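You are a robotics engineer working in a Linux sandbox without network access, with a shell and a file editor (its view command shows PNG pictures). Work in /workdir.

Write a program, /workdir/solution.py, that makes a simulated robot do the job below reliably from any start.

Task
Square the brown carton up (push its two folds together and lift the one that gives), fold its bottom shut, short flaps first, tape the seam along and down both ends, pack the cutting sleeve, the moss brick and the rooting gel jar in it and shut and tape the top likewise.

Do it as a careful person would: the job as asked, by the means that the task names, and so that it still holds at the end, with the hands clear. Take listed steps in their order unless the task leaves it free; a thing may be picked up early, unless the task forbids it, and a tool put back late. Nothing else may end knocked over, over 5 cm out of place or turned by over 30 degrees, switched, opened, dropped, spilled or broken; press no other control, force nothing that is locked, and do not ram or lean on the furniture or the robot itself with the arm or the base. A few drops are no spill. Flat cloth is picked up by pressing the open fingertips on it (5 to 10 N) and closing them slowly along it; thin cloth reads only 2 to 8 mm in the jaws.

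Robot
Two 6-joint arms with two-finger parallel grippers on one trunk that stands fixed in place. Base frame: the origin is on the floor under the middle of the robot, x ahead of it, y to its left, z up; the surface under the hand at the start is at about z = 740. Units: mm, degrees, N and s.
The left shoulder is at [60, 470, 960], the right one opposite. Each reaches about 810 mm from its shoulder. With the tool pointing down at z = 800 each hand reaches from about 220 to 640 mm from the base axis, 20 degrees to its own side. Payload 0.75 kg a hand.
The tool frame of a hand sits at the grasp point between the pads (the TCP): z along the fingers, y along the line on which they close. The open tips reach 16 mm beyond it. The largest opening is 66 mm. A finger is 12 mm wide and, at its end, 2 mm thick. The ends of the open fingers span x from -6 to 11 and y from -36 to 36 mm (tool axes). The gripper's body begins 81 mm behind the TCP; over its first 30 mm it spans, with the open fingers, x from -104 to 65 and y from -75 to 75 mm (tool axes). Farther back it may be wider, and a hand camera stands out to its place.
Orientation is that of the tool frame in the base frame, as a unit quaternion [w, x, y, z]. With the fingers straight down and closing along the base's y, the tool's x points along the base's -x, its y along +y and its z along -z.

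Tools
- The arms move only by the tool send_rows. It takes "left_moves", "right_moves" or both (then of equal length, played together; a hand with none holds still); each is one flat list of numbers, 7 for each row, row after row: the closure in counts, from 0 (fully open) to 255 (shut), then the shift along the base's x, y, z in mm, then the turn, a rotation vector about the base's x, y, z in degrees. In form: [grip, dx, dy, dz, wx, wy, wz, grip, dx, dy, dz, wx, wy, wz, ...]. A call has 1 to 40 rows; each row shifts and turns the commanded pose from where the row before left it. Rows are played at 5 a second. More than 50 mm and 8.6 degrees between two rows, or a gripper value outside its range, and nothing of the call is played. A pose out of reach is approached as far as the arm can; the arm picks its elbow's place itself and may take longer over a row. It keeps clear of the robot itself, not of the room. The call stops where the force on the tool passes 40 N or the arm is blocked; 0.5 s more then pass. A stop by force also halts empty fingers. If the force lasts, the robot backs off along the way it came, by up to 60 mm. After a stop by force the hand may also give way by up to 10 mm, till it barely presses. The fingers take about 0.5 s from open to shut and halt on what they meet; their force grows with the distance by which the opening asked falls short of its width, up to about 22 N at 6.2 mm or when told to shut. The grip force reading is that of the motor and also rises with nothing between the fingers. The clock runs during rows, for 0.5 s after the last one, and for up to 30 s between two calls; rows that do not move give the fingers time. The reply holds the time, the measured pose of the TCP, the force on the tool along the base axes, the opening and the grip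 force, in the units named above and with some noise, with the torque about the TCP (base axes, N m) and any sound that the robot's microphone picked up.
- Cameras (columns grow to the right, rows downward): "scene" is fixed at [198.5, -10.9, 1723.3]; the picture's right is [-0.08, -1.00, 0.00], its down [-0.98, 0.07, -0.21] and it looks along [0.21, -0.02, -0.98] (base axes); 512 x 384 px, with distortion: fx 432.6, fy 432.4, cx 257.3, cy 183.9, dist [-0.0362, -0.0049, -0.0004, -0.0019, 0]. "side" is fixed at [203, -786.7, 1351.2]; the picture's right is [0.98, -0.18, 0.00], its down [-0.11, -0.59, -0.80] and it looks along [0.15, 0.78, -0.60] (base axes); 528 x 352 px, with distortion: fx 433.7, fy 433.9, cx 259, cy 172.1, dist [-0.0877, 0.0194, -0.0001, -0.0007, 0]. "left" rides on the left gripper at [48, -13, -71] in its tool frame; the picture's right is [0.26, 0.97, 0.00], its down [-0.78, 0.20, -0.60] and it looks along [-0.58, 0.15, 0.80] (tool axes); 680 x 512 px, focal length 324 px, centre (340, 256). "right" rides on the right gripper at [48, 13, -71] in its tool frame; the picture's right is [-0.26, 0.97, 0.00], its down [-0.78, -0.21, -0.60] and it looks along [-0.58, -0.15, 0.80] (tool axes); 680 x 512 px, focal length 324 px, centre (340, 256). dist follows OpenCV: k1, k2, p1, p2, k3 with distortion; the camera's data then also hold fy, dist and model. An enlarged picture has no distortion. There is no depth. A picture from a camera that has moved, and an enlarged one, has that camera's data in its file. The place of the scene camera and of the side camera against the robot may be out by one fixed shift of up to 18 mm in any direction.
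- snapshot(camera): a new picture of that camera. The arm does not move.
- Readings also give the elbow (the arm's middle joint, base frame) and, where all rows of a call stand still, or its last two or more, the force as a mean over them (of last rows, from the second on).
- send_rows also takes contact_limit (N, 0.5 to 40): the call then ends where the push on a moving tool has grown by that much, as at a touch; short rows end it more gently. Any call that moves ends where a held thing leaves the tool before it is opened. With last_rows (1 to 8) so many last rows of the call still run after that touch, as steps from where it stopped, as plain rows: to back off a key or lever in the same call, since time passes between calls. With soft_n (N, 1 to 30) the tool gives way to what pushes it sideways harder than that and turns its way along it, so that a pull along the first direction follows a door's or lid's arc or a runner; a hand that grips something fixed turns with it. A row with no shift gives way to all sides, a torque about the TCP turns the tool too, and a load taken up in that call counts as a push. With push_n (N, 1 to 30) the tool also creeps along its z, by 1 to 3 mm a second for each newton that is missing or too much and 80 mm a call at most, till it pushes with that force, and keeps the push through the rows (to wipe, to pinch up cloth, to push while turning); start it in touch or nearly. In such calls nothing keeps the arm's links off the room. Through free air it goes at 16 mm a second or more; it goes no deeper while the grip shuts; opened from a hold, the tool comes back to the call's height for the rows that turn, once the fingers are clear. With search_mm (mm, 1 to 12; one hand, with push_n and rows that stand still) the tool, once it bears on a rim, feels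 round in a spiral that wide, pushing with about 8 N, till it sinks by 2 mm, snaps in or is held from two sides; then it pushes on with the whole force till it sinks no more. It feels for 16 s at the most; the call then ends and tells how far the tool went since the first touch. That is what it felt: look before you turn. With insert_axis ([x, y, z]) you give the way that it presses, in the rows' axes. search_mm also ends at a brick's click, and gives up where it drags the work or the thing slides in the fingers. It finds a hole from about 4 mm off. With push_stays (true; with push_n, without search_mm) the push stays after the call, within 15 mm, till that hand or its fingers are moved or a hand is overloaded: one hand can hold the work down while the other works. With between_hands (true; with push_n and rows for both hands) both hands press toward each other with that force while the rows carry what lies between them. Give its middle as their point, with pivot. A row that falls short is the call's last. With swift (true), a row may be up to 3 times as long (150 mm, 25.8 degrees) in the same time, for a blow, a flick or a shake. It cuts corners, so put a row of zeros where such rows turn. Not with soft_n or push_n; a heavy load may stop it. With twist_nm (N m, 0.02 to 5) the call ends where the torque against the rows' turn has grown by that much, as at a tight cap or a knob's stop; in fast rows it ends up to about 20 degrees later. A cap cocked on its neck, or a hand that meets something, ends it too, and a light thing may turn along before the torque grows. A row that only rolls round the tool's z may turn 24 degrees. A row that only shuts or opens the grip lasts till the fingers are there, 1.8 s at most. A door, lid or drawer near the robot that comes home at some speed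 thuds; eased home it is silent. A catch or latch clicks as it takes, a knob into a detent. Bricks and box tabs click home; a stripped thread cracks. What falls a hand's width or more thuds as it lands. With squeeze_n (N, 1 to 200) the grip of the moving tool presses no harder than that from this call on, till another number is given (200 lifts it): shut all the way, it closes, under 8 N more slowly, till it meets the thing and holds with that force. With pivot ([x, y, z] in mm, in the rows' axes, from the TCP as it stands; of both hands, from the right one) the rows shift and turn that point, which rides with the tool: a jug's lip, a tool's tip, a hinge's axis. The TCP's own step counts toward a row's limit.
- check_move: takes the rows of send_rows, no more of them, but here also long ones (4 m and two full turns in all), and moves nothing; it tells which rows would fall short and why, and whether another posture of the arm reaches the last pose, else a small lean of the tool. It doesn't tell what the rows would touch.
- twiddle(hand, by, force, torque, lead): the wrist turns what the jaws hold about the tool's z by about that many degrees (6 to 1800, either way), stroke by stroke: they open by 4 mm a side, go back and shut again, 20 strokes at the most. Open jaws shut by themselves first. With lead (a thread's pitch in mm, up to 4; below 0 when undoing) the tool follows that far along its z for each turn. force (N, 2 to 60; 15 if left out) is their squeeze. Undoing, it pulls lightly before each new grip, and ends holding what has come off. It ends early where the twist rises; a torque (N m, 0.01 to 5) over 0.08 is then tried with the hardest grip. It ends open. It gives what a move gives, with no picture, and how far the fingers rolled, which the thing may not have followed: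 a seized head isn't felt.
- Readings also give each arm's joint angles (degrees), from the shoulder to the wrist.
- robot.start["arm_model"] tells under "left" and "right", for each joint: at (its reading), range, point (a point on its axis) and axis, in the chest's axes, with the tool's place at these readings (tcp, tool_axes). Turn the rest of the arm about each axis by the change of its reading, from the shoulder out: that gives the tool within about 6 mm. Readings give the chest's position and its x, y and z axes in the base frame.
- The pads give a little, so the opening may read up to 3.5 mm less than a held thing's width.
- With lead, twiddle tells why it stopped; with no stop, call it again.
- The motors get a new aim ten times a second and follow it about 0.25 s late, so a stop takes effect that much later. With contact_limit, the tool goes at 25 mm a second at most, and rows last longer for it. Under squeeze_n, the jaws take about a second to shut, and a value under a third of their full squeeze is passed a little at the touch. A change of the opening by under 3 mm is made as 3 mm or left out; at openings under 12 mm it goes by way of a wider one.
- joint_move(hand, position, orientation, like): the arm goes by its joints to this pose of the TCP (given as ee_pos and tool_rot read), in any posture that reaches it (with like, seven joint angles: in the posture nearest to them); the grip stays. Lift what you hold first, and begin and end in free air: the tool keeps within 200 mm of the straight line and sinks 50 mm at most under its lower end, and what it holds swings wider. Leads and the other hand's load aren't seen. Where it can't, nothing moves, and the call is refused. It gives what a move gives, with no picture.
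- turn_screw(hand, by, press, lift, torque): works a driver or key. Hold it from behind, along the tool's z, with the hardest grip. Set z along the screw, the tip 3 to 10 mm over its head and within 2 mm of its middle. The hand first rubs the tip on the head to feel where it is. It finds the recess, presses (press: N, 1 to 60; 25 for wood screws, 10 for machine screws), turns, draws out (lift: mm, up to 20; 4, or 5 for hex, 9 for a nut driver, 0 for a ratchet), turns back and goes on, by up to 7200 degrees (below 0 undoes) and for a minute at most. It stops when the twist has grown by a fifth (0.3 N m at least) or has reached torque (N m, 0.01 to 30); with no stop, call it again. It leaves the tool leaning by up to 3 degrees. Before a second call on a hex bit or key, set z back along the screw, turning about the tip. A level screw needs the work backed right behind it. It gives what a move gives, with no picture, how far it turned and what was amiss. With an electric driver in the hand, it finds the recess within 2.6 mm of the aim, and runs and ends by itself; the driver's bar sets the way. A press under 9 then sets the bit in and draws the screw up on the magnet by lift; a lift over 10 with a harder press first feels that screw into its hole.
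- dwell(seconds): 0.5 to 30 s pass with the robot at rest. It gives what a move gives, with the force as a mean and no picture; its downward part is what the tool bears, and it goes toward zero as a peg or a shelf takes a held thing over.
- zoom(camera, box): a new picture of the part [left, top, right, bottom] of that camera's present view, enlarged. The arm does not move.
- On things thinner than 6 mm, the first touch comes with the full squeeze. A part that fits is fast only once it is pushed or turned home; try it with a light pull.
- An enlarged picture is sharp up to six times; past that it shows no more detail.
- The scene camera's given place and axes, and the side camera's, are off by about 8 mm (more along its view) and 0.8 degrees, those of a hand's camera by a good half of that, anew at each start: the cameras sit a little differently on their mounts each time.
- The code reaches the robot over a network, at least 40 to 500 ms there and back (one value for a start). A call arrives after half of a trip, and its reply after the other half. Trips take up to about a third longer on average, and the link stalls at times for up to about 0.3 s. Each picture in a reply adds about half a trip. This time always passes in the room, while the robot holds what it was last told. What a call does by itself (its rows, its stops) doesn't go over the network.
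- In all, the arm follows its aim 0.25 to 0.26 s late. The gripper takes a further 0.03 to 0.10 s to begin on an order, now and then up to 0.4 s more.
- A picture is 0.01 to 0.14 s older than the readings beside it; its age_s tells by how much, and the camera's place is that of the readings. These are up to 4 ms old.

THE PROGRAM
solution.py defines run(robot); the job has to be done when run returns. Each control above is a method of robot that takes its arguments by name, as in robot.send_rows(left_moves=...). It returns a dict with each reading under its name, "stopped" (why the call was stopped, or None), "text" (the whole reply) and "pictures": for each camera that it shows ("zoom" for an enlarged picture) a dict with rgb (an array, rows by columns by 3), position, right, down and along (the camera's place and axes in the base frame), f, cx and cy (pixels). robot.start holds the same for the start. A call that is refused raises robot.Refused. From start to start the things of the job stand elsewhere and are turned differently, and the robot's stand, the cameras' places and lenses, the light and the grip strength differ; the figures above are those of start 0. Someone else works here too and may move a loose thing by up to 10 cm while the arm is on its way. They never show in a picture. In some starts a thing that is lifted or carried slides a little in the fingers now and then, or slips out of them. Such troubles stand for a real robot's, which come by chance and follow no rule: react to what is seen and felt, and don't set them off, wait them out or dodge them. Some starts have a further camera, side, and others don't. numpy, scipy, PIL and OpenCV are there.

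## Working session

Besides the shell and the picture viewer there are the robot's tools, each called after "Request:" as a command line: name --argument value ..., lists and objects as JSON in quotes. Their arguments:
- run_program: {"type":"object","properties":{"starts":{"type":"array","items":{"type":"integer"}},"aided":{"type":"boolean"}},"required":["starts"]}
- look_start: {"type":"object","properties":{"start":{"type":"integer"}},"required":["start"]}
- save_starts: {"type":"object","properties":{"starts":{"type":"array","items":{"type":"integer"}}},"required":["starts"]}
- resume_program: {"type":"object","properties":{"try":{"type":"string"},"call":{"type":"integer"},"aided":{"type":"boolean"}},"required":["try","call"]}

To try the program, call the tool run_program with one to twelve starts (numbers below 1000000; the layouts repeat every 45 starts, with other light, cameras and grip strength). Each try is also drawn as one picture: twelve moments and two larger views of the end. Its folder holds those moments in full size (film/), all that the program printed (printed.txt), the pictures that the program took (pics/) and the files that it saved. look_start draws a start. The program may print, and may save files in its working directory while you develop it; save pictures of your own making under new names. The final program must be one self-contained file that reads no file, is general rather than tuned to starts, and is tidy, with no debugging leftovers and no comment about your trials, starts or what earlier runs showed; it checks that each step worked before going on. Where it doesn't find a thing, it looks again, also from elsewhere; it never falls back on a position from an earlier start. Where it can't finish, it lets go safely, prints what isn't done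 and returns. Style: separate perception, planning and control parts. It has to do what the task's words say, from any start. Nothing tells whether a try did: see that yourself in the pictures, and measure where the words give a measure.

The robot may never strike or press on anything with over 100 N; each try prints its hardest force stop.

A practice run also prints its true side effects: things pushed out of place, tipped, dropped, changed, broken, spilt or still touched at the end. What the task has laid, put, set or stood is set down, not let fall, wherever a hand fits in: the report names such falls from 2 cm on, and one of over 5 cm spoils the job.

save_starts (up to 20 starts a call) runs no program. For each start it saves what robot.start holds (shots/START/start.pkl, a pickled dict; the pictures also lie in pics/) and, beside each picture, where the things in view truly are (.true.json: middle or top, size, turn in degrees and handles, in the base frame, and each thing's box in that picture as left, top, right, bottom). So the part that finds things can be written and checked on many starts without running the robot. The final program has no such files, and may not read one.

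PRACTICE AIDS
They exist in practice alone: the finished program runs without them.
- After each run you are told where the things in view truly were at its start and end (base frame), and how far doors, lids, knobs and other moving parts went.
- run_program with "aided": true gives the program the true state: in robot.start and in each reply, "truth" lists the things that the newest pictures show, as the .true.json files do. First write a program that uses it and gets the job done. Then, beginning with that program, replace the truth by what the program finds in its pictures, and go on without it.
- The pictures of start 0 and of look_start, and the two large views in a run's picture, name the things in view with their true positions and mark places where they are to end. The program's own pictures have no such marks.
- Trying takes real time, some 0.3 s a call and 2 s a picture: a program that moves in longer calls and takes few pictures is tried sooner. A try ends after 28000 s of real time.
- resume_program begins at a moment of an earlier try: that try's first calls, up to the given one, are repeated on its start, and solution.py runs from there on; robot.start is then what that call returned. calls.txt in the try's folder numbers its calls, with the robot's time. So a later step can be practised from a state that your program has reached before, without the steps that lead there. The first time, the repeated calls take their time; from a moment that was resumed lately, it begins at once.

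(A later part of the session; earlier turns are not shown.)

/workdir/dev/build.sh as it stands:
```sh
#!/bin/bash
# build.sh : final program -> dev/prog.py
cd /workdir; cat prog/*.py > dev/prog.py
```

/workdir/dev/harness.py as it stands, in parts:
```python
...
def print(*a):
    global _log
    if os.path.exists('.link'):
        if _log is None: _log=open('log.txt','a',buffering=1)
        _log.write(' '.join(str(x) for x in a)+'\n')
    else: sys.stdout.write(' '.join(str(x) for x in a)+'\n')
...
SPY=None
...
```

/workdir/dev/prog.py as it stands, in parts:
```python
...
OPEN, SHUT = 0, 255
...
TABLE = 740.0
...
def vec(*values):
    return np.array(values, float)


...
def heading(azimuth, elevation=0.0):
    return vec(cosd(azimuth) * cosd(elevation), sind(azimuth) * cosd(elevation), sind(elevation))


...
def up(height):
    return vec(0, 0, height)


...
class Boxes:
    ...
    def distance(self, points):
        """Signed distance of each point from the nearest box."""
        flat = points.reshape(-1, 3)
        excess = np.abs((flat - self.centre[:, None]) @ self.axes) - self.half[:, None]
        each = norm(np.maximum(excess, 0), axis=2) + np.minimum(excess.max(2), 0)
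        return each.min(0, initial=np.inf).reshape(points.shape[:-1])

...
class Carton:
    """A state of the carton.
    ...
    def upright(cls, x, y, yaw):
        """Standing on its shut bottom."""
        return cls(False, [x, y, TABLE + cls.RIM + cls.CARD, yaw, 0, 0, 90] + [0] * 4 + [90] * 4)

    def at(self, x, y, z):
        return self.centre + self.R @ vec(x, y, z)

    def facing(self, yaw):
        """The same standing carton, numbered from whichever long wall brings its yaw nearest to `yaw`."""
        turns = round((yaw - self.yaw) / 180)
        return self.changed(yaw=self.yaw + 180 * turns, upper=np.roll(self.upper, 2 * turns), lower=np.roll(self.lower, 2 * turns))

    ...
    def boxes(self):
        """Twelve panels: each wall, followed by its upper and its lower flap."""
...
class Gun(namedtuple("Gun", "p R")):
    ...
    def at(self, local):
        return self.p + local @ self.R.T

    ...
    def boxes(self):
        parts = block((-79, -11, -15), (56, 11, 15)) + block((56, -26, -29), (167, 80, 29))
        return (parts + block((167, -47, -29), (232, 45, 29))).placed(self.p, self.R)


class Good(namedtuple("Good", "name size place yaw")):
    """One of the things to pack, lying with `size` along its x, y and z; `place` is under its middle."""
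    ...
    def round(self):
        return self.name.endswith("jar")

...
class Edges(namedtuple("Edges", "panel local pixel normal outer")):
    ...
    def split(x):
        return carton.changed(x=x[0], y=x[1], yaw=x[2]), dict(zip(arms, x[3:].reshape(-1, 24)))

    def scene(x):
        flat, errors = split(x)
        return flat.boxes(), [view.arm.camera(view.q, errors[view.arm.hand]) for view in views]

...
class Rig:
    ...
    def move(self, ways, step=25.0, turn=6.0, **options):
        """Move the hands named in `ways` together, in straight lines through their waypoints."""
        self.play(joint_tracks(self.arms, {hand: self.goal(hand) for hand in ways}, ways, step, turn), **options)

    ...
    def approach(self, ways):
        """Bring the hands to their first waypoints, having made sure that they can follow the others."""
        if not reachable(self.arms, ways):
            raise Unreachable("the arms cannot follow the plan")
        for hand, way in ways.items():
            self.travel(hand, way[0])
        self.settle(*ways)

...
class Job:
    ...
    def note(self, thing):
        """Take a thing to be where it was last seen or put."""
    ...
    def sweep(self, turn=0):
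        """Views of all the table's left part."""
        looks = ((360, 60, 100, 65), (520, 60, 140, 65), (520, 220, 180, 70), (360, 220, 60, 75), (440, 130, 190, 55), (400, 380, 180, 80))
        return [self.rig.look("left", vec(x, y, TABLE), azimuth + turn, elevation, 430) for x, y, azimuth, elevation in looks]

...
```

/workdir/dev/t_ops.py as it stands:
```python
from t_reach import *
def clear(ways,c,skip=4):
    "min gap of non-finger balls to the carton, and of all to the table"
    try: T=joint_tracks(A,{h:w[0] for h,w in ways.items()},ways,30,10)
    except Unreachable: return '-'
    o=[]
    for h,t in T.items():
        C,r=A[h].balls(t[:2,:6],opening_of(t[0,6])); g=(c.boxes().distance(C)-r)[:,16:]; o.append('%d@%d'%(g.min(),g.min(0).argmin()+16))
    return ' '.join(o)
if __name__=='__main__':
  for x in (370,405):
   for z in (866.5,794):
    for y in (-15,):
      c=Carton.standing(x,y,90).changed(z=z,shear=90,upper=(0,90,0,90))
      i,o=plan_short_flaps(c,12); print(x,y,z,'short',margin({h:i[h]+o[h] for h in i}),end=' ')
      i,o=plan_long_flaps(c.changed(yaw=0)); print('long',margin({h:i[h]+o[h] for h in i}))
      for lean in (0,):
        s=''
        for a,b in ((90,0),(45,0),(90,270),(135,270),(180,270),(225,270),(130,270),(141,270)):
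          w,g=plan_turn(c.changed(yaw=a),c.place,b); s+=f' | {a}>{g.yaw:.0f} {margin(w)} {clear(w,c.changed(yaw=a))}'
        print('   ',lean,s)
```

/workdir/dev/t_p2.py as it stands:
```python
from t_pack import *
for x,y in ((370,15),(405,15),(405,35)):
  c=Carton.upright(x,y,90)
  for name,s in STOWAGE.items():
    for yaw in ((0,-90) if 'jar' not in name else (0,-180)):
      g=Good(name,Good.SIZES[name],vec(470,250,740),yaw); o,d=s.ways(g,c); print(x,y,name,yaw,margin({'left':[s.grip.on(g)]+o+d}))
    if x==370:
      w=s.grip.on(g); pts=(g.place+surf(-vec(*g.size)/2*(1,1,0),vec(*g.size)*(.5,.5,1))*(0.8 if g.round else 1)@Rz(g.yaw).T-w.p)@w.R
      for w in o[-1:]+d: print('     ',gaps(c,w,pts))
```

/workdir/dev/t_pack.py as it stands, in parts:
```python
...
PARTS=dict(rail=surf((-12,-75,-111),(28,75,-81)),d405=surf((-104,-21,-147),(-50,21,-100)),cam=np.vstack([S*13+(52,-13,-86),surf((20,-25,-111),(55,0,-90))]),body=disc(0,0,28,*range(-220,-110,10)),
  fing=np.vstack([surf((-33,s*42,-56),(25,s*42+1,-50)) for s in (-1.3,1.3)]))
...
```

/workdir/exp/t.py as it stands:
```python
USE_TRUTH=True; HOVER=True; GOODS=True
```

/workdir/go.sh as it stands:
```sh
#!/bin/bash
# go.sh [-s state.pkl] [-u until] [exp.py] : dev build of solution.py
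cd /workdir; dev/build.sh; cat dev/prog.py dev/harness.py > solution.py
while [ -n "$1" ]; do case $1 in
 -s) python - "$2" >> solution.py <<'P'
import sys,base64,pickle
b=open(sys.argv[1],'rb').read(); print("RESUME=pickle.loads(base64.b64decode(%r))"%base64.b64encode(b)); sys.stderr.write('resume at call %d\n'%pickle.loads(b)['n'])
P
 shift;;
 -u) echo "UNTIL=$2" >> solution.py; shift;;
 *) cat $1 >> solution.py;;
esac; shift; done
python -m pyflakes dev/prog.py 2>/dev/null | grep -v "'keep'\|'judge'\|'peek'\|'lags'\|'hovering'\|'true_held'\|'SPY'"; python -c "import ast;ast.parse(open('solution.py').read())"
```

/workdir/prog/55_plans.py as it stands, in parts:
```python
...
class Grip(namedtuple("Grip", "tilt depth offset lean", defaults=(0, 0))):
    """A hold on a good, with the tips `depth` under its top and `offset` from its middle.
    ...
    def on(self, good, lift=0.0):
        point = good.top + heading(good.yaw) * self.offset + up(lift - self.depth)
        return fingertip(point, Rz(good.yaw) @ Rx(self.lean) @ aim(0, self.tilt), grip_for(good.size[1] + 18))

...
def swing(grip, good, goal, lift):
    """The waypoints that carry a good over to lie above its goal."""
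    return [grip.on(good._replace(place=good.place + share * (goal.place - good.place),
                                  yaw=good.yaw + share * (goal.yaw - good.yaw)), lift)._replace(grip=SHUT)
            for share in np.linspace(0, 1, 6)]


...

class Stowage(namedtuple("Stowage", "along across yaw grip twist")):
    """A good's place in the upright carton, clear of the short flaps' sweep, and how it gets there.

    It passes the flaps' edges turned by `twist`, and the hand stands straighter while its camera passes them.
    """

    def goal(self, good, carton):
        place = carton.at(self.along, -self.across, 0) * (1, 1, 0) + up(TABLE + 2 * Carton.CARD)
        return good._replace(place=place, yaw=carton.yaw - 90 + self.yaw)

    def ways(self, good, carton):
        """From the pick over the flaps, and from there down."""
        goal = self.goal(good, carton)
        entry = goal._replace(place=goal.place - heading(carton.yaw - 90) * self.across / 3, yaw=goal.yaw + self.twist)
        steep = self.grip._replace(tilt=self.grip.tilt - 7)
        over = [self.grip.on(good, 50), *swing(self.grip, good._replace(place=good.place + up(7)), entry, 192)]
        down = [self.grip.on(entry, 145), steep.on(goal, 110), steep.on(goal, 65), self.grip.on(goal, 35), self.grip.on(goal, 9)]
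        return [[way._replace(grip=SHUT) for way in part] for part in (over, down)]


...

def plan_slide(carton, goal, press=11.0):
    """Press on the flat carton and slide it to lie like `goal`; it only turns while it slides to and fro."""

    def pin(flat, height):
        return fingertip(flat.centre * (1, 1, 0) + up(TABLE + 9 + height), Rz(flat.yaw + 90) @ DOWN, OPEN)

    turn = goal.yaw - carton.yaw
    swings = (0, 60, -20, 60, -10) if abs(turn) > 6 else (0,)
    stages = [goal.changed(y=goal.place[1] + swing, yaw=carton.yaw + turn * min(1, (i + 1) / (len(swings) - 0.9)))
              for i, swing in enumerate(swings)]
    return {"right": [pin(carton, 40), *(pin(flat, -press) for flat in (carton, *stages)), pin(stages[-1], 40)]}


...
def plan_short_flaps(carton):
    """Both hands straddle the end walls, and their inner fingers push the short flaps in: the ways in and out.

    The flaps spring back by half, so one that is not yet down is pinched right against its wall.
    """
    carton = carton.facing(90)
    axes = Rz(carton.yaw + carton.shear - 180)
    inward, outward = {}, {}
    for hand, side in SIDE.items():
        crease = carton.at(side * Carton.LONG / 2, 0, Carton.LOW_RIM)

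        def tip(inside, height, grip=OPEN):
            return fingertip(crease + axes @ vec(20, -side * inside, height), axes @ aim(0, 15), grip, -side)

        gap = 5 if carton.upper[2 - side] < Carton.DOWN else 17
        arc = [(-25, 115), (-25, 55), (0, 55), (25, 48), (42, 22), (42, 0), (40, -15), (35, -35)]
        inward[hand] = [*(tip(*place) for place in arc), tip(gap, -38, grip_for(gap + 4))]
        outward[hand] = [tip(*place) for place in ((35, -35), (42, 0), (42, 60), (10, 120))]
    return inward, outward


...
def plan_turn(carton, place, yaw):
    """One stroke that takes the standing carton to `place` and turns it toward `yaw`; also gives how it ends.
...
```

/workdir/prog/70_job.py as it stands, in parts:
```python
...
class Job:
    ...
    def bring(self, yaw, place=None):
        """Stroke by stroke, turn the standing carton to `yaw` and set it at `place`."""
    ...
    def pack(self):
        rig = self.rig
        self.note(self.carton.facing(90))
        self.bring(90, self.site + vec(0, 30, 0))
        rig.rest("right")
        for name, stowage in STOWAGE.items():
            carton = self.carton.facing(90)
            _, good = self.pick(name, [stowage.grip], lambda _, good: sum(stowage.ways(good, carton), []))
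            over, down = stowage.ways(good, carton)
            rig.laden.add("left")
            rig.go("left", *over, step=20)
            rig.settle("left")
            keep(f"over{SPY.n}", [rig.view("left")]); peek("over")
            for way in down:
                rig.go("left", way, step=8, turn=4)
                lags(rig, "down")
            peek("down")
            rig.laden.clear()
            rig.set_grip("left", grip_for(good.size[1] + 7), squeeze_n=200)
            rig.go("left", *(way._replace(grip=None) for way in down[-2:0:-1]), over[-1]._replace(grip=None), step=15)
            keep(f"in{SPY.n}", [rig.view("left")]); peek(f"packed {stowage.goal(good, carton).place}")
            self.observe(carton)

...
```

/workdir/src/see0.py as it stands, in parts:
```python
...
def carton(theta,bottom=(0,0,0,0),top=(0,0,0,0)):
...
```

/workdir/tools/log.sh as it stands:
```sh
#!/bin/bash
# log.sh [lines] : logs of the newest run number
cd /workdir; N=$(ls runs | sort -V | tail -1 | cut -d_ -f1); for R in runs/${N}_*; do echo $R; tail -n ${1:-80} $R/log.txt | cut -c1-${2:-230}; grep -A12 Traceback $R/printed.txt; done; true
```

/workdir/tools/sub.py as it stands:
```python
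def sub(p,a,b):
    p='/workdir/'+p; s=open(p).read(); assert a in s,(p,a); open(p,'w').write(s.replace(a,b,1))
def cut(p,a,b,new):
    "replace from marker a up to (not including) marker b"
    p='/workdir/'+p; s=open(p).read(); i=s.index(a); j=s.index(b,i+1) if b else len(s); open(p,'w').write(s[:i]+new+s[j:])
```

```bash
cd /workdir && tools/log.sh 90 260
```

```text
runs/076_start21
## flip
[509] EST [377.9 -15.8 743.7 -90.4   0.1   0.3  90.7  91.2  90.2  85.6  90.3   0.    0.7   2.6   0.6] babof=91 baw=89 carton[377, -13, 895] y90 t180 sleeve[556, 263, 759] y-90 t0 fbof=91 ftf=1 lbof=103 lw=91 brick[470, 252, 756] y0 t0 rbof=102 rw=91 jar[379, 2
[522] TRUE [371.2 -14.1 792.5  91.9  89.5] [ 0.2 -0.   0.9  0. ] [ 91.  101.1  90.9 102.3] tilt 90 ERR [-0.5 -0.   0.9  0.2 -0.1] [ 0.4  0.4  0.4 -0.8] 0.7
== saved 11 call 522 t 64
## pack
[535] TRUE [371.8  15.4 792.5  90.9  88.6] [ 0.2 -0.   0.9  0. ] [ 91.  101.   90.9 102.2] tilt 90 ERR [ 0.2 -0.5  0.7 -0.7  0.7] [ 0.7 -0.3  0.5 -0.1] 0.72
cutting sleeve Grip(tilt=21, depth=12, offset=26, lean=0) -90.0 [-1. -2.  0.] 0.0 0.56
[550] gripped l lag [0.7 0.4 0.5] w 41.2 r lag [ 1.9 -0.1  1.7] w 65.8
[554] over | TRUE babof=91 baw=89 carton[296, 17, 792] y91 t90 sleeve[372, -10, 958] y-49 t1 fbof=91 ftf=1 lbof=102 lw=91 brick[470, 252, 756] y0 t0 rbof=101 rw=91 jar[379, 253, 760] y-123 t0
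[555] down l lag [-0.  -2.1  4.4] w 41.2 r lag [ 1.  -0.2  1.6] w 65.8
[556] down l lag [-0.6 -1.8  2.6] w 41.2 r lag [ 1.  -0.2  1.6] w 65.8
[557] down l lag [ 0.4 -3.2  3.1] w 41.2 r lag [ 1.  -0.2  1.6] w 65.8
[558] down l lag [ 0.7 -2.7  2. ] w 41.2 r lag [ 1.2 -0.2  2.1] w 65.8
[559] down l lag [ 0.3 -3.9  3.9] w 41.3 r lag [ 0.9 -0.2  1.6] w 65.8
[560] down | TRUE babof=91 baw=89 carton[293, 16, 792] y91 t90 sleeve[372, -14, 779] y1 t0 fbof=91 ftf=1 lbof=100 lw=91 brick[470, 252, 756] y0 t0 rbof=101 rw=91 jar[379, 253, 760] y-123 t0
[564] packed [372.2 -12.6 747. ] | TRUE babof=91 baw=89 carton[293, 16, 792] y91 t90 sleeve[371, 23, 766] y1 t90 fbof=91 ftf=1 lbof=100 lw=91 brick[470, 252, 756] y0 t0 rbof=101 rw=91 jar[379, 253, 760] y-123 t0
[569] TRUE [368.8  14.9 792.5  90.9  89. ] [ 0.2 -0.   0.8  0. ] [ 90.9 100.8  90.9 100.2] tilt 90 ERR [ 0.2 -0.5  1.3 -0.7  0.5] [ 0.6  0.2  0.3 -0.8] 0.68
moss brick Grip(tilt=21, depth=12, offset=-2, lean=0) 0.0 [-0.5 -1.5  0. ] -1.0 0.81
[579] gripped l lag [ 0.5  0.8 -1.2] w 50.9 r lag [2.3 3.  2.8] w 65.8
[583] over | TRUE babof=91 baw=89 carton[293, 16, 792] y91 t90 sleeve[371, 23, 766] y1 t90 fbof=91 ftf=1 lbof=100 lw=91 brick[389, 45, 957] y1 t0 rbof=101 rw=91 jar[379, 253, 760] y-123 t0
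[584] down l lag [ 0.2 -2.   3.1] w 50.9 r lag [2.6 3.4 2.7] w 65.8
[585] down l lag [-0.8 -0.4  1.3] w 50.9 r lag [2.6 3.4 2.7] w 65.8
[586] down l lag [ 0.9 -2.   2.9] w 50.9 r lag [2.6 3.4 2.7] w 65.8
[587] down l lag [ 1.8 -2.8  3.1] w 50.9 r lag [2.9 3.8 2.6] w 65.8
[588] down l lag [ 4.9 -5.8 15.1] w 51.4 r lag [2.9 3.8 2.6] w 65.8
[589] down | TRUE babof=91 baw=89 carton[293, 16, 792] y91 t90 sleeve[371, 23, 765] y1 t90 fbof=91 ftf=1 lbof=100 lw=91 brick[402, 40, 801] y1 t1 rbof=101 rw=91 jar[379, 253, 760] y-123 t0
[593] packed [396.3  43.4 747. ] | TRUE babof=91 baw=89 carton[291, 18, 792] y91 t90 sleeve[370, 25, 766] y1 t90 fbof=91 ftf=1 lbof=100 lw=91 brick[400, 42, 802] y1 t1 rbof=100 rw=91 jar[379, 253, 760] y-123 t0
[598] TRUE [367.3  17.  792.5  90.9  89. ] [ 0.2 -0.   0.8  0. ] [ 90.9 100.5  90.9 100.2] tilt 90 ERR [ 0.3  0.3  0.5 -0.6  0.2] [ 0.4  0.2  0.2 -0.9] 0.61
rooting gel jar Grip(tilt=22, depth=14, offset=0, lean=0) -90 [0.  0.5 0. ] 0 0.72
[612] gripped l lag [-0.3 -1.2  1.3] w 47.0 r lag [2.1 1.2 1.2] w 65.8
[618] over | TRUE babof=91 baw=89 carton[291, 18, 792] y91 t90 sleeve[370, 25, 766] y1 t90 fbof=91 ftf=1 lbof=100 lw=91 brick[400, 42, 802] y1 t1 rbof=100 rw=91 jar[338, 48, 958] y173 t0
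[619] down l lag [ 2.  -0.7  3.5] w 47.0 r lag [1.4 1.4 1.9] w 65.8
[620] down l lag [1.5 0.2 3.8] w 47.0 r lag [1.3 1.3 2.6] w 65.8
[621] down l lag [1.7 0.3 3.5] w 47.0 r lag [1.3 1.3 2.6] w 65.8
[622] down l lag [1.9 0.5 5.1] w 47.0 r lag [1.3 1.3 2.6] w 65.8
[623] down l lag [ 2.8 -1.8  7.6] w 45.1 r lag [1.3 1.3 2.6] w 65.8
[624] down | TRUE babof=91 baw=89 carton[291, 18, 792] y91 t90 sleeve[369, 25, 765] y1 t90 fbof=91 ftf=1 lbof=100 lw=91 brick[400, 43, 803] y1 t1 rbof=100 rw=91 jar[327, 45, 805] y157 t2
[628] packed [324.9  44.3 747. ] | TRUE babof=91 baw=89 carton[291, 18, 792] y91 t90 leaflet[713, 136, 873] y-86 t0 sleeve[369, 26, 766] y0 t90 fbof=91 ftf=1 lbof=100 lw=91 brick[400, 42, 802] y1 t1 rbof=98 rw=91
[633] TRUE [367.3  17.2 792.5  90.9  89. ] [ 0.2 -0.4  0.8  0. ] [ 90.8  98.   90.8 100.2] tilt 90 ERR [ 0.4 -0.7  1.3 -0.7  0.6] [ 0.5  0.2  0.3 -0.8] 0.63
== saved 12 call 633 t 190
```

```bash
cd /workdir/dev && cat > t_p4.py <<'E'
from lib import *
exec(open('t_pack.py').read().split('def surf')[1].join(['def surf','']).split('c=Carton.upright(370,10')[0])
c=Carton.upright(370,15,90); B=c.boxes()
def gap(way): return {k:B.distance(way.p+v@way.R.T).min() for k,v in PARTS.items()}
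for name,v,z,yaw,offs in (("cutting sleeve",0,744.5,0,range(20,46,4)),("moss brick",28,782.5,0,range(-16,17,4)),("rooting gel jar",-44,782.5,-180,[0])):
    g=Good(name,Good.SIZES[name],vec(370+v,15,z),yaw); res=[]
    for depth in (12,16):
      for tilt in range(0,36,3):
        for off in offs:
            G=gap(Grip(tilt,depth,off).on(g,0)); G2=min(min(gap(Grip(tilt,depth,off).on(g,l)).values()) for l in (20,40,60,80)); res.append((round(min(G.values()),1),round(G2,1),depth,tilt,off,' '.join(f'{k}={v:.0f}' for k,v in G.items())))
    print(name)
    for r in sorted(res,key=lambda r:-r[0])[:6]: print('  ',r)
E
python t_p4.py
```

```text
cutting sleeve
   (np.float64(6.0), np.float64(6.0), 12, 0, 36, 'rail=27 d405=7 cam=46 body=11 fing=6')
   (np.float64(6.0), np.float64(6.0), 16, 0, 36, 'rail=27 d405=7 cam=46 body=11 fing=6')
   (np.float64(3.9), np.float64(4.9), 12, 3, 40, 'rail=28 d405=4 cam=45 body=14 fing=5')
   (np.float64(3.9), np.float64(4.9), 16, 3, 40, 'rail=28 d405=4 cam=45 body=14 fing=5')
   (np.float64(3.5), np.float64(3.5), 12, 0, 32, 'rail=31 d405=3 cam=42 body=15 fing=10')
   (np.float64(3.5), np.float64(3.5), 16, 0, 32, 'rail=31 d405=3 cam=42 body=15 fing=10')
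moss brick
   (np.float64(17.3), np.float64(21.1), 12, 21, 16, 'rail=35 d405=17 cam=21 body=41 fing=24')
   (np.float64(17.1), np.float64(17.1), 12, 21, 12, 'rail=35 d405=18 cam=17 body=37 fing=28')
   (np.float64(17.1), np.float64(17.1), 12, 24, 16, 'rail=35 d405=21 cam=17 body=33 fing=28')
   (np.float64(17.1), np.float64(17.1), 16, 24, 16, 'rail=35 d405=17 cam=17 body=31 fing=28')
   (np.float64(16.2), np.float64(17.3), 12, 18, 8, 'rail=35 d405=16 cam=17 body=41 fing=28')
   (np.float64(14.7), np.float64(21.3), 12, 18, 12, 'rail=35 d405=15 cam=21 body=45 fing=24')
rooting gel jar
   (np.float64(21.1), np.float64(21.1), 12, 21, 0, 'rail=35 d405=24 cam=21 body=44 fing=24')
   (np.float64(20.8), np.float64(21.1), 16, 21, 0, 'rail=35 d405=21 cam=21 body=42 fing=24')
   (np.float64(20.0), np.float64(20.0), 12, 18, 0, 'rail=35 d405=21 cam=25 body=51 fing=20')
   (np.float64(17.5), np.float64(20.0), 16, 18, 0, 'rail=35 d405=17 cam=25 body=50 fing=20')
   (np.float64(17.1), np.float64(17.1), 12, 24, 0, 'rail=35 d405=28 cam=17 body=36 fing=28')
   (np.float64(17.1), np.float64(17.1), 16, 24, 0, 'rail=35 d405=25 cam=17 body=35 fing=28')
```

```bash
cd /workdir/dev && cat >> t_p4.py <<'E'
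print()
g=Good("cutting sleeve",Good.SIZES["cutting sleeve"],vec(370,15,744.5),0)
for lift in (0,5,10):
    res=[]
    for tilt in range(12,45,2):
        for off in range(16,60,3):
            G=gap(Grip(tilt,10,off).on(g,lift)); res.append((round(float(min(G.values())),1),tilt,off,' '.join(f'{k}={v:.0f}' for k,v in G.items())))
    for r in sorted(res,key=lambda r:-r[0])[:5]: print('  ',lift,r)
E
python t_p4.py | tail -15
```

```text
   0 (3.8, 30, 46, 'rail=33 d405=4 cam=10 body=4 fing=33')
   0 (3.4, 32, 52, 'rail=35 d405=4 cam=13 body=3 fing=30')
   0 (3.2, 28, 40, 'rail=31 d405=3 cam=7 body=4 fing=37')
   0 (3.1, 28, 37, 'rail=28 d405=3 cam=4 body=3 fing=40')
   0 (2.6, 28, 43, 'rail=34 d405=3 cam=10 body=7 fing=34')
   5 (6.8, 28, 40, 'rail=31 d405=7 cam=7 body=8 fing=37')
   5 (5.8, 32, 55, 'rail=35 d405=6 cam=16 body=8 fing=27')
   5 (5.6, 32, 58, 'rail=35 d405=6 cam=19 body=10 fing=24')
   5 (5.5, 30, 46, 'rail=33 d405=7 cam=10 body=6 fing=33')
   5 (5.3, 30, 49, 'rail=35 d405=5 cam=13 body=8 fing=30')
   10 (10.1, 30, 49, 'rail=35 d405=10 cam=13 body=11 fing=30')
   10 (9.4, 28, 43, 'rail=34 d405=9 cam=10 body=11 fing=34')
   10 (9.1, 32, 55, 'rail=35 d405=10 cam=16 body=9 fing=27')
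   10 (8.9, 28, 46, 'rail=35 d405=9 cam=13 body=14 fing=31')
   10 (8.8, 30, 46, 'rail=33 d405=11 cam=10 body=9 fing=33')
```

```bash
cd /workdir && PYTHONPATH=tools python - <<'E'
from sub import *
cut('prog/55_plans.py','class Stowage(','def plan_slide','''class Stowage(namedtuple("Stowage", "across floor yaw grip twist")):
    """A good's place in the upright carton, and how it gets there.

    All lie in the middle, clear of the short flaps' sweep. A good passes the flaps' edges turned by
    `twist`, and the hand stands straighter while its camera passes them.
    """

    def goal(self, good, carton):
        place = carton.at(0, -self.across, 0) * (1, 1, 0) + up(TABLE + Carton.CARD + 1 + self.floor)
        return good._replace(place=place, yaw=carton.yaw - 90 + self.yaw)

    def ways(self, good, carton):
        """From the pick over the flaps, and from there down."""
        goal = self.goal(good, carton)
        entry = goal._replace(place=goal.place - heading(carton.yaw - 90) * self.across / 3 - up(self.floor), yaw=goal.yaw + self.twist)
        steep = self.grip._replace(tilt=self.grip.tilt - 7)
        over = [self.grip.on(good, 50), *swing(self.grip, good._replace(place=good.place + up(4)), entry, 195)]
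        down = [self.grip.on(entry, 148), steep.on(goal, 112 - self.floor), steep.on(goal, 68 - self.floor),
                self.grip.on(goal, 30 - self.floor / 2), self.grip.on(goal, -1)]
        return [[way._replace(grip=SHUT) for way in part] for part in (over, down)]


STOWAGE = {"cutting sleeve": Stowage(0, 0, 0, Grip(26, 12, 34), -50),
           "moss brick": Stowage(27, 38, 0, Grip(21, 15, 8), 0),
           "rooting gel jar": Stowage(-44, 38, -175, Grip(21, 17, 0), 20)}


''')
sub('prog/55_plans.py','gap = 5 if carton.upper[2 - side] < Carton.DOWN else 17','''angle = carton.upper[2 - side]
        gap = 10 if angle < 45 else 5 if angle < Carton.DOWN else 17''')
E
dev/build.sh; cd dev; python t_p2.py | tail -n +5; cd ..; ./go.sh -s runs/076_start21/st_11.pkl exp/t.py
```

```text
370 15 cutting sleeve 0 l:3/4
370 15 cutting sleeve -90 l:18/1
      rail=120 d405=176 cam=104 body=160 fing=96 good=24
      rail=73 d405=131 cam=60 body=115 fing=51 good=14
      rail=59 d405=93 cam=37 body=90 fing=47 good=3
      rail=35 d405=52 cam=14 body=54 fing=31 good=3
      rail=28 d405=26 cam=4 body=17 fing=40 good=5
      rail=28 d405=-1 cam=4 body=5 fing=40 good=5
370 15 moss brick 0 l:5/4
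370 15 moss brick -90 l:20/1
      rail=123 d405=168 cam=101 body=155 fing=104 good=24
      rail=80 d405=123 cam=55 body=109 fing=68 good=15
      rail=56 d405=80 cam=40 body=93 fing=35 good=4
      rail=35 d405=37 cam=22 body=61 fing=24 good=4
      rail=35 d405=28 cam=12 body=35 fing=33 good=6
      rail=35 d405=17 cam=12 body=31 fing=33 good=6
370 15 rooting gel jar 0 l:5/4
370 15 rooting gel jar -180 l:8/2
      rail=124 d405=171 cam=110 body=163 fing=102 good=28
      rail=78 d405=125 cam=66 body=117 fing=61 good=20
      rail=59 d405=84 cam=51 body=103 fing=33 good=9
      rail=31 d405=41 cam=33 body=65 fing=10 good=9
      rail=29 d405=30 cam=23 body=46 fing=19 good=10
      rail=29 d405=18 cam=23 body=42 fing=19 good=10
405 15 cutting sleeve 0 l:3/4
405 15 cutting sleeve -90 l:15/1
405 15 moss brick 0 l:5/4
405 15 moss brick -90 l:15/2
405 15 rooting gel jar 0 left arm does not reach [3
405 15 rooting gel jar -180 left arm's joints do not a
405 35 cutting sleeve 0 l:3/4
405 35 cutting sleeve -90 l:18/1
405 35 moss brick 0 l:5/4
405 35 moss brick -90 l:19/1
405 35 rooting gel jar 0 l:2/2
405 35 rooting gel jar -180 l:2/2resume at call 522
```

```bash
cd /workdir && PYTHONPATH=tools python - <<'E'
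from sub import *
sub('prog/55_plans.py','Stowage(-44, 38, -175, Grip(21, 17, 0), 20)','Stowage(-44, 38, -172, Grip(17, 15, 0), 20)')
sub('prog/70_job.py','self.bring(90, self.site + vec(0, 30, 0))','self.bring(90, self.site + vec(0, 45, 0))')
E
dev/build.sh; cd dev; python t_p2.py | tail -n 19; cd ..; ./go.sh -s runs/076_start21/st_11.pkl exp/t.py
```

```text
370 15 rooting gel jar -180 l:11/2
      rail=130 d405=171 cam=120 body=172 fing=108 good=27
      rail=84 d405=125 cam=76 body=127 fing=66 good=20
      rail=63 d405=84 cam=61 body=103 fing=32 good=9
      rail=29 d405=40 cam=40 body=62 fing=3 good=9
      rail=28 d405=27 cam=29 body=57 fing=11 good=9
      rail=27 d405=15 cam=29 body=50 fing=11 good=9
405 15 cutting sleeve 0 l:3/4
405 15 cutting sleeve -90 l:15/1
405 15 moss brick 0 l:5/4
405 15 moss brick -90 l:15/2
405 15 rooting gel jar 0 left arm's joints do not a
405 15 rooting gel jar -180 left arm's joints do not a
405 35 cutting sleeve 0 l:3/4
405 35 cutting sleeve -90 l:18/1
405 35 moss brick 0 l:5/4
405 35 moss brick -90 l:19/1
405 35 rooting gel jar 0 l:6/2
405 35 rooting gel jar -180 l:6/2resume at call 522
```

Request:
resume_program --try "076_start21" --call 522 --aided true

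```text
start 21: the program ran to its end; ended at 1427 s after 176 calls; force stops 1, the hardest at 40 N; side effects: none; picture: runs/077_start21/film.png
truly, at the start (base frame, mm): brown carton middle [373.0, -171.0, 742.0], turned -61.0 degrees; cutting sleeve middle [512.0, 83.0, 759.0], turned -121.0 degrees; brown carton inside top [335.0, -193.0, 818.0], turned -61.0 degrees; moss brick middle [402.0, 82.0, 756.0], turned -91.0 degrees; rooting gel jar middle [319.0, 129.0, 760.0], turned -123.0 degrees; brown carton front bottom flap middle [296.0, -214.0, 742.0], turned to 0.0 degrees (shut 90.0, open 0.0); brown carton back bottom flap middle [369.0, -345.0, 751.0], turned to 0.0 degrees (shut 90.0, open 0.0); brown carton left bottom flap middle [282.0, -182.0, 748.0], turned to 0.0 degrees (shut 90.0, open 0.0); brown carton back wall middle [447.0, -302.0, 751.0], turned to 178.0 degrees (shut 90.0, open 0.0); brown carton left wall middle [356.0, -140.0, 748.0], turned to 2.0 degrees (shut 90.0, open 0.0); brown carton right bottom flap middle [390.0, -374.0, 744.0], turned to -0.0 degrees (shut 90.0, open 0.0); brown carton right wall middle [464.0, -332.0, 744.0], turned to 2.0 degrees (shut 90.0, open 0.0); brown carton front top flap middle [451.0, -127.0, 742.0], turned to 0.0 degrees (shut 90.0, open 0.0); brown carton left top flap middle [430.0, -99.0, 748.0], turned to 0.0 degrees (shut 90.0, open 0.0); brown carton back top flap middle [524.0, -258.0, 751.0], turned to 0.0 degrees (shut 90.0, open 0.0); brown carton right top flap middle [538.0, -291.0, 744.0], turned to -0.0 degrees (shut 90.0, open 0.0)
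truly, at the end (base frame, mm): brown carton middle [298.0, -13.0, 792.0], turned 91.0 degrees; cutting sleeve middle [376.0, -12.0, 763.0], turned 0.0 degrees; moss brick middle [402.0, -12.0, 799.0], turned 2.0 degrees; rooting gel jar middle [329.0, -13.0, 802.0], turned 157.0 degrees; brown carton right wall middle [372.0, 99.0, 792.0], turned to 90.6 degrees (shut 90.0, open 0.0); brown carton left wall middle [377.0, -124.0, 792.0], turned to 90.6 degrees (shut 90.0, open 0.0); brown carton left top flap middle [377.0, -86.0, 837.0], turned to 93.0 degrees (shut 90.0, open 0.0); brown carton right top flap middle [372.0, 61.0, 837.0], turned to 93.2 degrees (shut 90.0, open 0.0); brown carton left bottom flap middle [377.0, -86.0, 751.0], turned to 98.0 degrees (shut 90.0, open 0.0); brown carton back top flap middle [421.0, -12.0, 866.0], turned to 53.3 degrees (shut 90.0, open 0.0); brown carton front top flap middle [328.0, -12.0, 866.0], turned to 53.4 degrees (shut 90.0, open 0.0); brown carton front bottom flap middle [336.0, -12.0, 742.0], turned to 90.7 degrees (shut 90.0, open 0.0); brown carton back wall middle [451.0, -12.0, 792.0], turned to 89.4 degrees (shut 90.0, open 0.0); brown carton back bottom flap middle [413.0, -12.0, 742.0], turned to 90.7 degrees (shut 90.0, open 0.0); carton leaflet middle [713.0, 136.0, 873.0], turned -86.0 degrees; red tape gun middle [375.0, -568.0, 769.0], turned 29.0 degrees
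truly, parts that move: brown carton front bottom flap turns from 90 (shut) to 0 (open) degrees: 0 at the start, 0 to 90.9 on the way, 90.7 at the end; brown carton back bottom flap turns from 90 (shut) to 0 (open) degrees: 0 at the start, 0 to 91 on the way, 90.7 at the end; brown carton left bottom flap turns from 90 (shut) to 0 (open) degrees: 0 at the start, 0 to 103.1 on the way, 98 at the end; brown carton back wall turns from 90 (shut) to 0 (open) degrees: 178 at the start, 89.4 to 178 on the way, 89.4 at the end; brown carton left wall turns from 90 (shut) to 0 (open) degrees: 2 at the start, 2 to 90.6 on the way, 90.6 at the end; brown carton right bottom flap turns from 90 (shut) to 0 (open) degrees: -0 at the start, -0 to 102.3 on the way, 97.8 at the end; brown carton right wall turns from 90 (shut) to 0 (open) degrees: 2 at the start, 2 to 90.6 on the way, 90.6 at the end; brown carton front top flap turns from 90 (shut) to 0 (open) degrees: 0 at the start, 0 to 90.6 on the way, 53.4 at the end
```

```bash
cd /workdir && tools/log.sh 150 200 | grep -v "down l lag"
```

```text
runs/077_start21
## pack
[533] TRUE [372.6  30.9 792.5  90.9  89. ] [ 0.2 -0.   0.9  0. ] [ 91.  101.   90.9 102.2] tilt 90 ERR [ 0.7 -0.7 -0.  -0.6  0.5] [ 0.8 -0.7  0.5  0.1] 0.71
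cutting sleeve Grip(tilt=26, depth=12, offset=34, lean=0) -90.0 [-2. -2.  0.] 0.0 0.54
[545] gripped l lag [-0.8 -0.1 -0.4] w 41.2 r lag [ 0.2 -1.4 -0.4] w 65.8
[549] over | TRUE babof=91 baw=89 carton[296, 32, 792] y91 t90 sleeve[373, 34, 960] y-49 t0 fbof=91 ftf=1 lbof=102 lw=91 brick[470, 252, 756] y0 t0 gun[375, -568, 769] y29 t0 rbof=101 rw=91
[555] down | TRUE babof=91 baw=89 carton[293, 31, 792] y92 t90 sleeve[371, 32, 766] y1 t0 fbof=91 ftf=1 lbof=102 lw=91 brick[470, 252, 756] y0 t0 rbof=101 rw=91 jar[379, 253, 760] y-123 t0
[559] packed [372.6  30.9 744.5] | TRUE babof=91 baw=89 carton[293, 31, 792] y92 t90 sleeve[372, 32, 764] y1 t1 fbof=91 ftf=1 lbof=102 lw=91 brick[470, 252, 756] y0 t0 gun[375, -568, 769] y29 t0 rbof=
[564] TRUE [369.1  30.9 792.5  91.9  88.7] [ 0.3 -0.   0.8  0. ] [ 90.9 100.8  90.9 102. ] tilt 90 ERR [ 0.2 -1.   0.7 -0.7  0.8] [ 0.6 -0.2  0.3 -0.3] 0.69
moss brick Grip(tilt=21, depth=15, offset=8, lean=0) 0.0 [ 0.  -1.5  0. ] -1.0 0.82
[571] gripped l lag [ 1.1 -0.2 -0.4] w 50.9 r lag [ 1.3  3.  -0.3] w 65.8
[575] over | TRUE babof=91 baw=89 carton[293, 31, 792] y92 t90 sleeve[372, 32, 764] y1 t1 fbof=91 ftf=1 lbof=102 lw=91 brick[388, 34, 955] y2 t0 rbof=101 rw=91 jar[379, 253, 760] y-123 t0
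[581] down | TRUE babof=91 baw=89 carton[293, 31, 792] y92 t90 sleeve[372, 32, 764] y1 t0 fbof=91 ftf=1 lbof=102 lw=91 brick[398, 31, 799] y2 t1 rbof=101 rw=91 jar[379, 253, 760] y-123 t0
[585] packed [396.   31.8 782.5] | TRUE babof=91 baw=89 carton[293, 31, 792] y92 t90 sleeve[372, 32, 764] y1 t1 fbof=91 ftf=1 lbof=102 lw=91 brick[399, 32, 798] y2 t1 rbof=101 rw=91 jar[379, 253, 760]
[590] TRUE [369.1  30.9 792.5  91.9  88.7] [ 0.3 -0.   0.8  0. ] [ 90.9 100.7  90.9 101.9] tilt 90 ERR [ 0.9 -0.2  1.1 -0.5  0.6] [ 0.8 -0.3  0.3 -0.2] 0.66
rooting gel jar Grip(tilt=17, depth=15, offset=0, lean=0) -90 [0. 1. 0.] 0 0.69
[602] gripped l lag [1.7 0.7 1.6] w 47.0 r lag [ 0.8  1.1 -1.3] w 65.8
[606] over | TRUE babof=91 baw=89 carton[293, 31, 792] y92 t90 sleeve[372, 32, 764] y1 t1 fbof=91 ftf=1 lbof=102 lw=91 brick[399, 32, 798] y2 t1 rbof=101 rw=91 jar[338, 31, 958] y177 t1
[612] down | TRUE babof=91 baw=89 carton[293, 31, 792] y92 t90 sleeve[371, 32, 764] y1 t0 fbof=91 ftf=1 lbof=102 lw=91 brick[398, 32, 799] y2 t0 rbof=101 rw=91 jar[325, 30, 803] y157 t1
[616] packed [325.1  29.5 782.5] | TRUE babof=91 baw=89 carton[293, 31, 792] y92 t90 sleeve[371, 32, 764] y1 t1 fbof=91 ftf=1 lbof=102 lw=91 brick[397, 32, 799] y2 t1 rbof=101 rw=91 jar[324, 30, 802] 
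[621] TRUE [369.1  30.9 792.5  91.9  88.7] [ 0.3 -0.   0.8  0. ] [ 90.9 100.7  90.9 101.8] tilt 90 ERR [ 0.4 -0.7  1.1 -0.6  0.6] [ 0.3 -0.1  0.3 -0.5] 0.67
== saved 12 call 621 t 135
## short_flaps
[630] short l lag [ 4.5 -0.8  8. ] w 13.9 r lag [3.6 0.8 6.6] w 14.8
[631]  | TRUE babof=91 baw=89 carton[298, 31, 792] y92 t90 leaflet[713, 136, 873] y-86 t0 sleeve[376, 32, 764] y1 t1 fbof=91 ftf=1 lbof=101 ltf=160 lw=91 brick[402, 33, 799] y2 t1 rbof=100 rtf=160 rw=
[637] TRUE [371.6  31.7 792.5  91.9  89.5] [ 0.3 93.3  0.8 93.2] [ 90.9 100.1  90.8 101.1] tilt 90 ERR [ 0.5  0.   0.3 -0.  -0.2] [-0.1  3.2  0.   4.2] 0.64
== saved 13 call 637 t 169
## long_flaps
[650] TRUE [370.  -12.6 792.5  44.9  89.7] [ 0.2 93.2  0.8 93.1] [ 90.9  99.8  90.8 100.6] tilt 90 ERR [-0.2 -0.1  0.9  0.1 -0.4] [ 1.2  2.3 -2.   4.3] 0.61
[663] TRUE [370.  -13.8 792.5  -1.1  89.1] [ 1.5 93.2  1.5 93. ] [ 90.9  99.6  90.8 100.3] tilt 90 ERR [-1.  -0.2  0.9 -0.6  0.2] [-1.1  0.5 -0.2 -8.5] 0.62
[671] long l lag [ 8.1 -3.5 18.5] w 66.0 r lag [ 7.9  2.2 17.8] w 66.0
[672]  | TRUE babof=91 batf=90 baw=89 carton[377, 65, 792] y-1 t90 leaflet[713, 136, 873] y-86 t0 sleeve[375, -14, 763] y-92 t1 fbof=91 ftf=91 lbof=99 ltf=94 lw=91 brick[374, -39, 799] y-91 t1
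[678] TRUE [373.  -13.1 792.5  -1.1  89.1] [53.4 93.3 53.5 93.2] [90.8 98.2 90.7 98.5] tilt 90 ERR [ 0.2 -0.9 -2.2 -0.  -0.1] [ -0.6 -12.2  -0.6  -9.9] 0.58
[690] TRUE [369.7 -17.6 792.5  44.9  90. ] [53.4 93.2 53.4 93.1] [90.7 97.8 90.7 98.2] tilt 90 ERR [-0.2 -0.8 -1.2  0.3 -1.1] [ -1.2 -16.3   0.4   2.2] 0.64
[697] STOPPED stopped in row 31 (right hand): the force on the tool passed its limit at 40 N (the readings are from after the stop); the commanded pose is now the measured one
Traceback (most recent call last):
  File "solution.py", line 2016, in run
    getattr(job,name)(*args)
    ~~~~~~~~~~~~~~~~~^^^^^^^
  File "solution.py", line 1832, in long_flaps
    self.bring(90)
    ~~~~~~~~~~^^^^
  File "solution.py", line 1809, in bring
    self.perform(ways, step=8, turn=3)
    ~~~~~~~~~~~~^^^^^^^^^^^^^^^^^^^^^^
  File "solution.py", line 1749, in perform
    self.rig.move({hand: way[1:] for hand, way in ways.items()}, **options)
    ~~~~~~~~~~~~~^^^^^^^^^^^^^^^^^^^^^^^^^^^^^^^^^^^^^^^^^^^^^^^^^^^^^^^^^^
  File "solution.py", line 1534, in move
    self.play(joint_tracks(self.arms, {hand: self.goal(hand) for hand in ways}, ways, step, turn), **options)
    ~~~~~~~~~^^^^^^^^^^^^^^^^^^^^^^^^^^^^^^^^^^^^^^^^^^^^^^^^^^^^^^^^^^^^^^^^^^^^^^^^^^^^^^^^^^^^^^^^^^^^^^^^
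  File "solution.py", line 1528, in play
    raise Stopped(reason)
<run_path>.Stopped: stopped in row 31 (right hand): the force on the tool passed its limit at 40 N (the readings are from after the stop); the commanded pose is now the measured one

[698] error | TRUE babof=91 batf=53 baw=89 carton[298, -13, 792] y91 t90 leaflet[713, 136, 873] y-86 t0 sleeve[376, -12, 763] y0 t1 fbof=91 ftf=53 lbof=98 ltf=93 lw=91 brick[402, -12, 799] y2 t1 gun[3
```

```bash
cd /workdir && ls runs/077_start21/pics | tail -8; ls runs/077_start21/film; python - <<'E'
import cv2,glob,numpy as np
f=sorted(glob.glob('/workdir/runs/077_start21/film/*'))[-1]; a=cv2.imread(sorted(glob.glob('/workdir/runs/077_start21/pics/*scene.png'))[-1]); b=cv2.imread('/workdir/runs/077_start21/film.png')[600:,:640]
cv2.imwrite('/workdir/view/a.png',np.hstack([cv2.resize(a,(533,400)),b]))
E
```

```text
755_scene.json
755_scene.png
760_left.json
760_left.png
761_right.json
761_right.png
763_scene.json
763_scene.png
00_1016s.png
01_1087s.png
02_1139s.png
03_1162s.png
04_1186s.png
05_1196s.png
06_1225s.png
07_1235s.png
08_1264s.png
09_1371s.png
10_1409s.png
11_1427s.png
```

View /workdir/view/a.png

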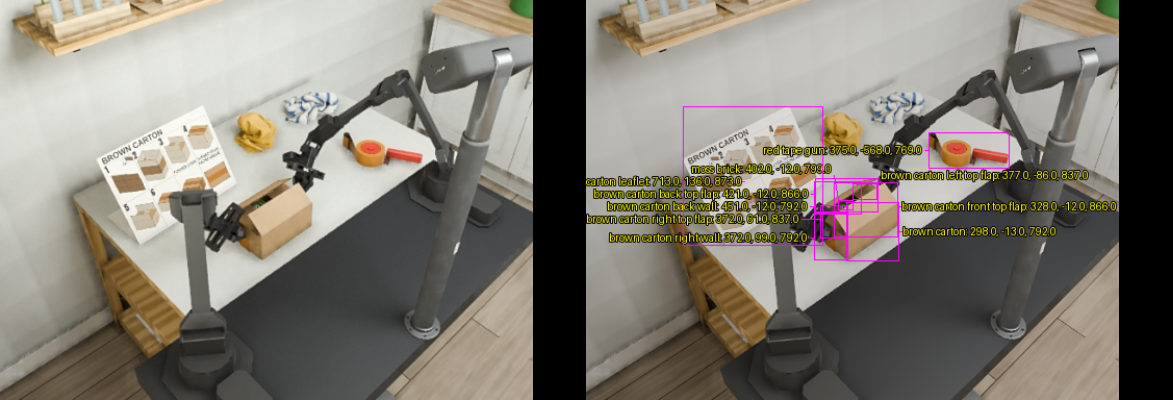

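```bash
cd /workdir && cat > exp/slow.py <<'E'
USE_TRUTH=True
def experiment(job):
    rig=job.rig; real=SPY.r.send_rows
    def slow(**kw):
        n=len(next(v for k,v in kw.items() if k.endswith('_moves')))//7
        for i in range(n):
            r=real(**{k:(v[7*i:7*i+7] if k.endswith('_moves') else v) for k,v in kw.items()})
            print(i+1,vec(*r['left_wrist_force']),vec(*r['right_wrist_force']),vec(*r['right_ee_pos']),vec(*r['right_joint angles']),r['stopped'])
            if r['stopped']: break
        return r
    job.note(job.carton.facing(90)); job.bring(45,job.site); job.note(job.carton.facing(45))
    ways,goal=plan_turn(job.carton,job.site,90); rig.approach(ways)
    class R:
        def __getattr__(s,k): return slow if k=='send_rows' else getattr(SPY,k)
    rig.robot=R(); rig.move({h:w[1:] for h,w in ways.items()},step=8,turn=3)
E
./go.sh -s runs/077_start21/st_13.pkl exp/slow.py
```

```text
resume at call 637
```

Request:
resume_program --try "077_start21" --call 637 --aided true

```text
start 21: the program ran to its end; ended at 1332 s after 50 calls; force stops 0; side effects: none; picture: runs/078_start21/film.png
truly, at the start (base frame, mm): brown carton middle [373.0, -171.0, 742.0], turned -61.0 degrees; cutting sleeve middle [512.0, 83.0, 759.0], turned -121.0 degrees; brown carton inside top [335.0, -193.0, 818.0], turned -61.0 degrees; moss brick middle [402.0, 82.0, 756.0], turned -91.0 degrees; rooting gel jar middle [319.0, 129.0, 760.0], turned -123.0 degrees; brown carton front bottom flap middle [296.0, -214.0, 742.0], turned to 0.0 degrees (shut 90.0, open 0.0); brown carton back bottom flap middle [369.0, -345.0, 751.0], turned to 0.0 degrees (shut 90.0, open 0.0); brown carton left bottom flap middle [282.0, -182.0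, 748.0], turned to 0.0 degrees (shut 90.0, open 0.0); brown carton back wall middle [447.0, -302.0, 751.0], turned to 178.0 degrees (shut 90.0, open 0.0); brown carton left wall middle [356.0, -140.0, 748.0], turned to 2.0 degrees (shut 90.0, open 0.0); brown carton right bottom flap middle [390.0, -374.0, 744.0], turned to -0.0 degrees (shut 90.0, open 0.0); brown carton right wall middle [464.0, -332.0, 744.0], turned to 2.0 degrees (shut 90.0, open 0.0); brown carton front top flap middle [451.0, -127.0, 742.0], turned to 0.0 degrees (shut 90.0, open 0.0); brown carton left top flap middle [430.0, -99.0, 748.0], turned to 0.0 degrees (shut 90.0, open 0.0); brown carton back top flap middle [524.0, -258.0, 751.0], turned to 0.0 degrees (shut 90.0, open 0.0); brown carton right top flap middle [538.0, -291.0, 744.0], turned to -0.0 degrees (shut 90.0, open 0.0)
truly, at the end (base frame, mm): brown carton middle [297.0, -13.0, 792.0], turned 90.0 degrees; cutting sleeve middle [375.0, -14.0, 764.0], turned -1.0 degrees; moss brick middle [401.0, -14.0, 799.0], turned 0.0 degrees; brown carton left wall middle [374.0, -125.0, 792.0], turned to 90.6 degrees (shut 90.0, open 0.0); brown carton right wall middle [374.0, 98.0, 792.0], turned to 90.6 degrees (shut 90.0, open 0.0); brown carton right top flap middle [373.0, 60.0, 837.0], turned to 93.2 degrees (shut 90.0, open 0.0); brown carton left top flap middle [374.0, -87.0, 837.0], turned to 93.1 degrees (shut 90.0, open 0.0); brown carton left bottom flap middle [374.0, -88.0, 752.0], turned to 99.2 degrees (shut 90.0, open 0.0); brown carton right bottom flap middle [373.0, 61.0, 751.0], turned to 98.7 degrees (shut 90.0, open 0.0); brown carton back wall middle [451.0, -14.0, 792.0], turned to 89.4 degrees (shut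 90.0, open 0.0); brown carton back bottom flap middle [412.0, -14.0, 742.0], turned to 90.8 degrees (shut 90.0, open 0.0); brown carton front top flap middle [297.0, -13.0, 881.0], turned to 0.8 degrees (shut 90.0, open 0.0); brown carton back top flap middle [450.0, -14.0, 881.0], turned to 0.3 degrees (shut 90.0, open 0.0); carton leaflet middle [713.0, 136.0, 873.0], turned -86.0 degrees; red tape gun middle [375.0, -568.0, 769.0], turned 29.0 degrees
truly, parts that move: brown carton front bottom flap turns from 90 (shut) to 0 (open) degrees: 0 at the start, 0 to 90.9 on the way, 90.8 at the end; brown carton back bottom flap turns from 90 (shut) to 0 (open) degrees: 0 at the start, 0 to 91 on the way, 90.8 at the end; brown carton left bottom flap turns from 90 (shut) to 0 (open) degrees: 0 at the start, 0 to 102.3 on the way, 99.2 at the end; brown carton back wall turns from 90 (shut) to 0 (open) degrees: 178 at the start, 89.4 to 178 on the way, 89.4 at the end; brown carton left wall turns from 90 (shut) to 0 (open) degrees: 2 at the start, 2 to 90.6 on the way, 90.6 at the end; brown carton right bottom flap turns from 90 (shut) to 0 (open) degrees: -0 at the start, -0 to 101.1 on the way, 98.7 at the end; brown carton right wall turns from 90 (shut) to 0 (open) degrees: 2 at the start, 2 to 90.6 on the way, 90.6 at the end; brown carton front top flap turns from 90 (shut) to 0 (open) degrees: 0 at the start, 0 to 0.9 on the way, 0.8 at the end
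```

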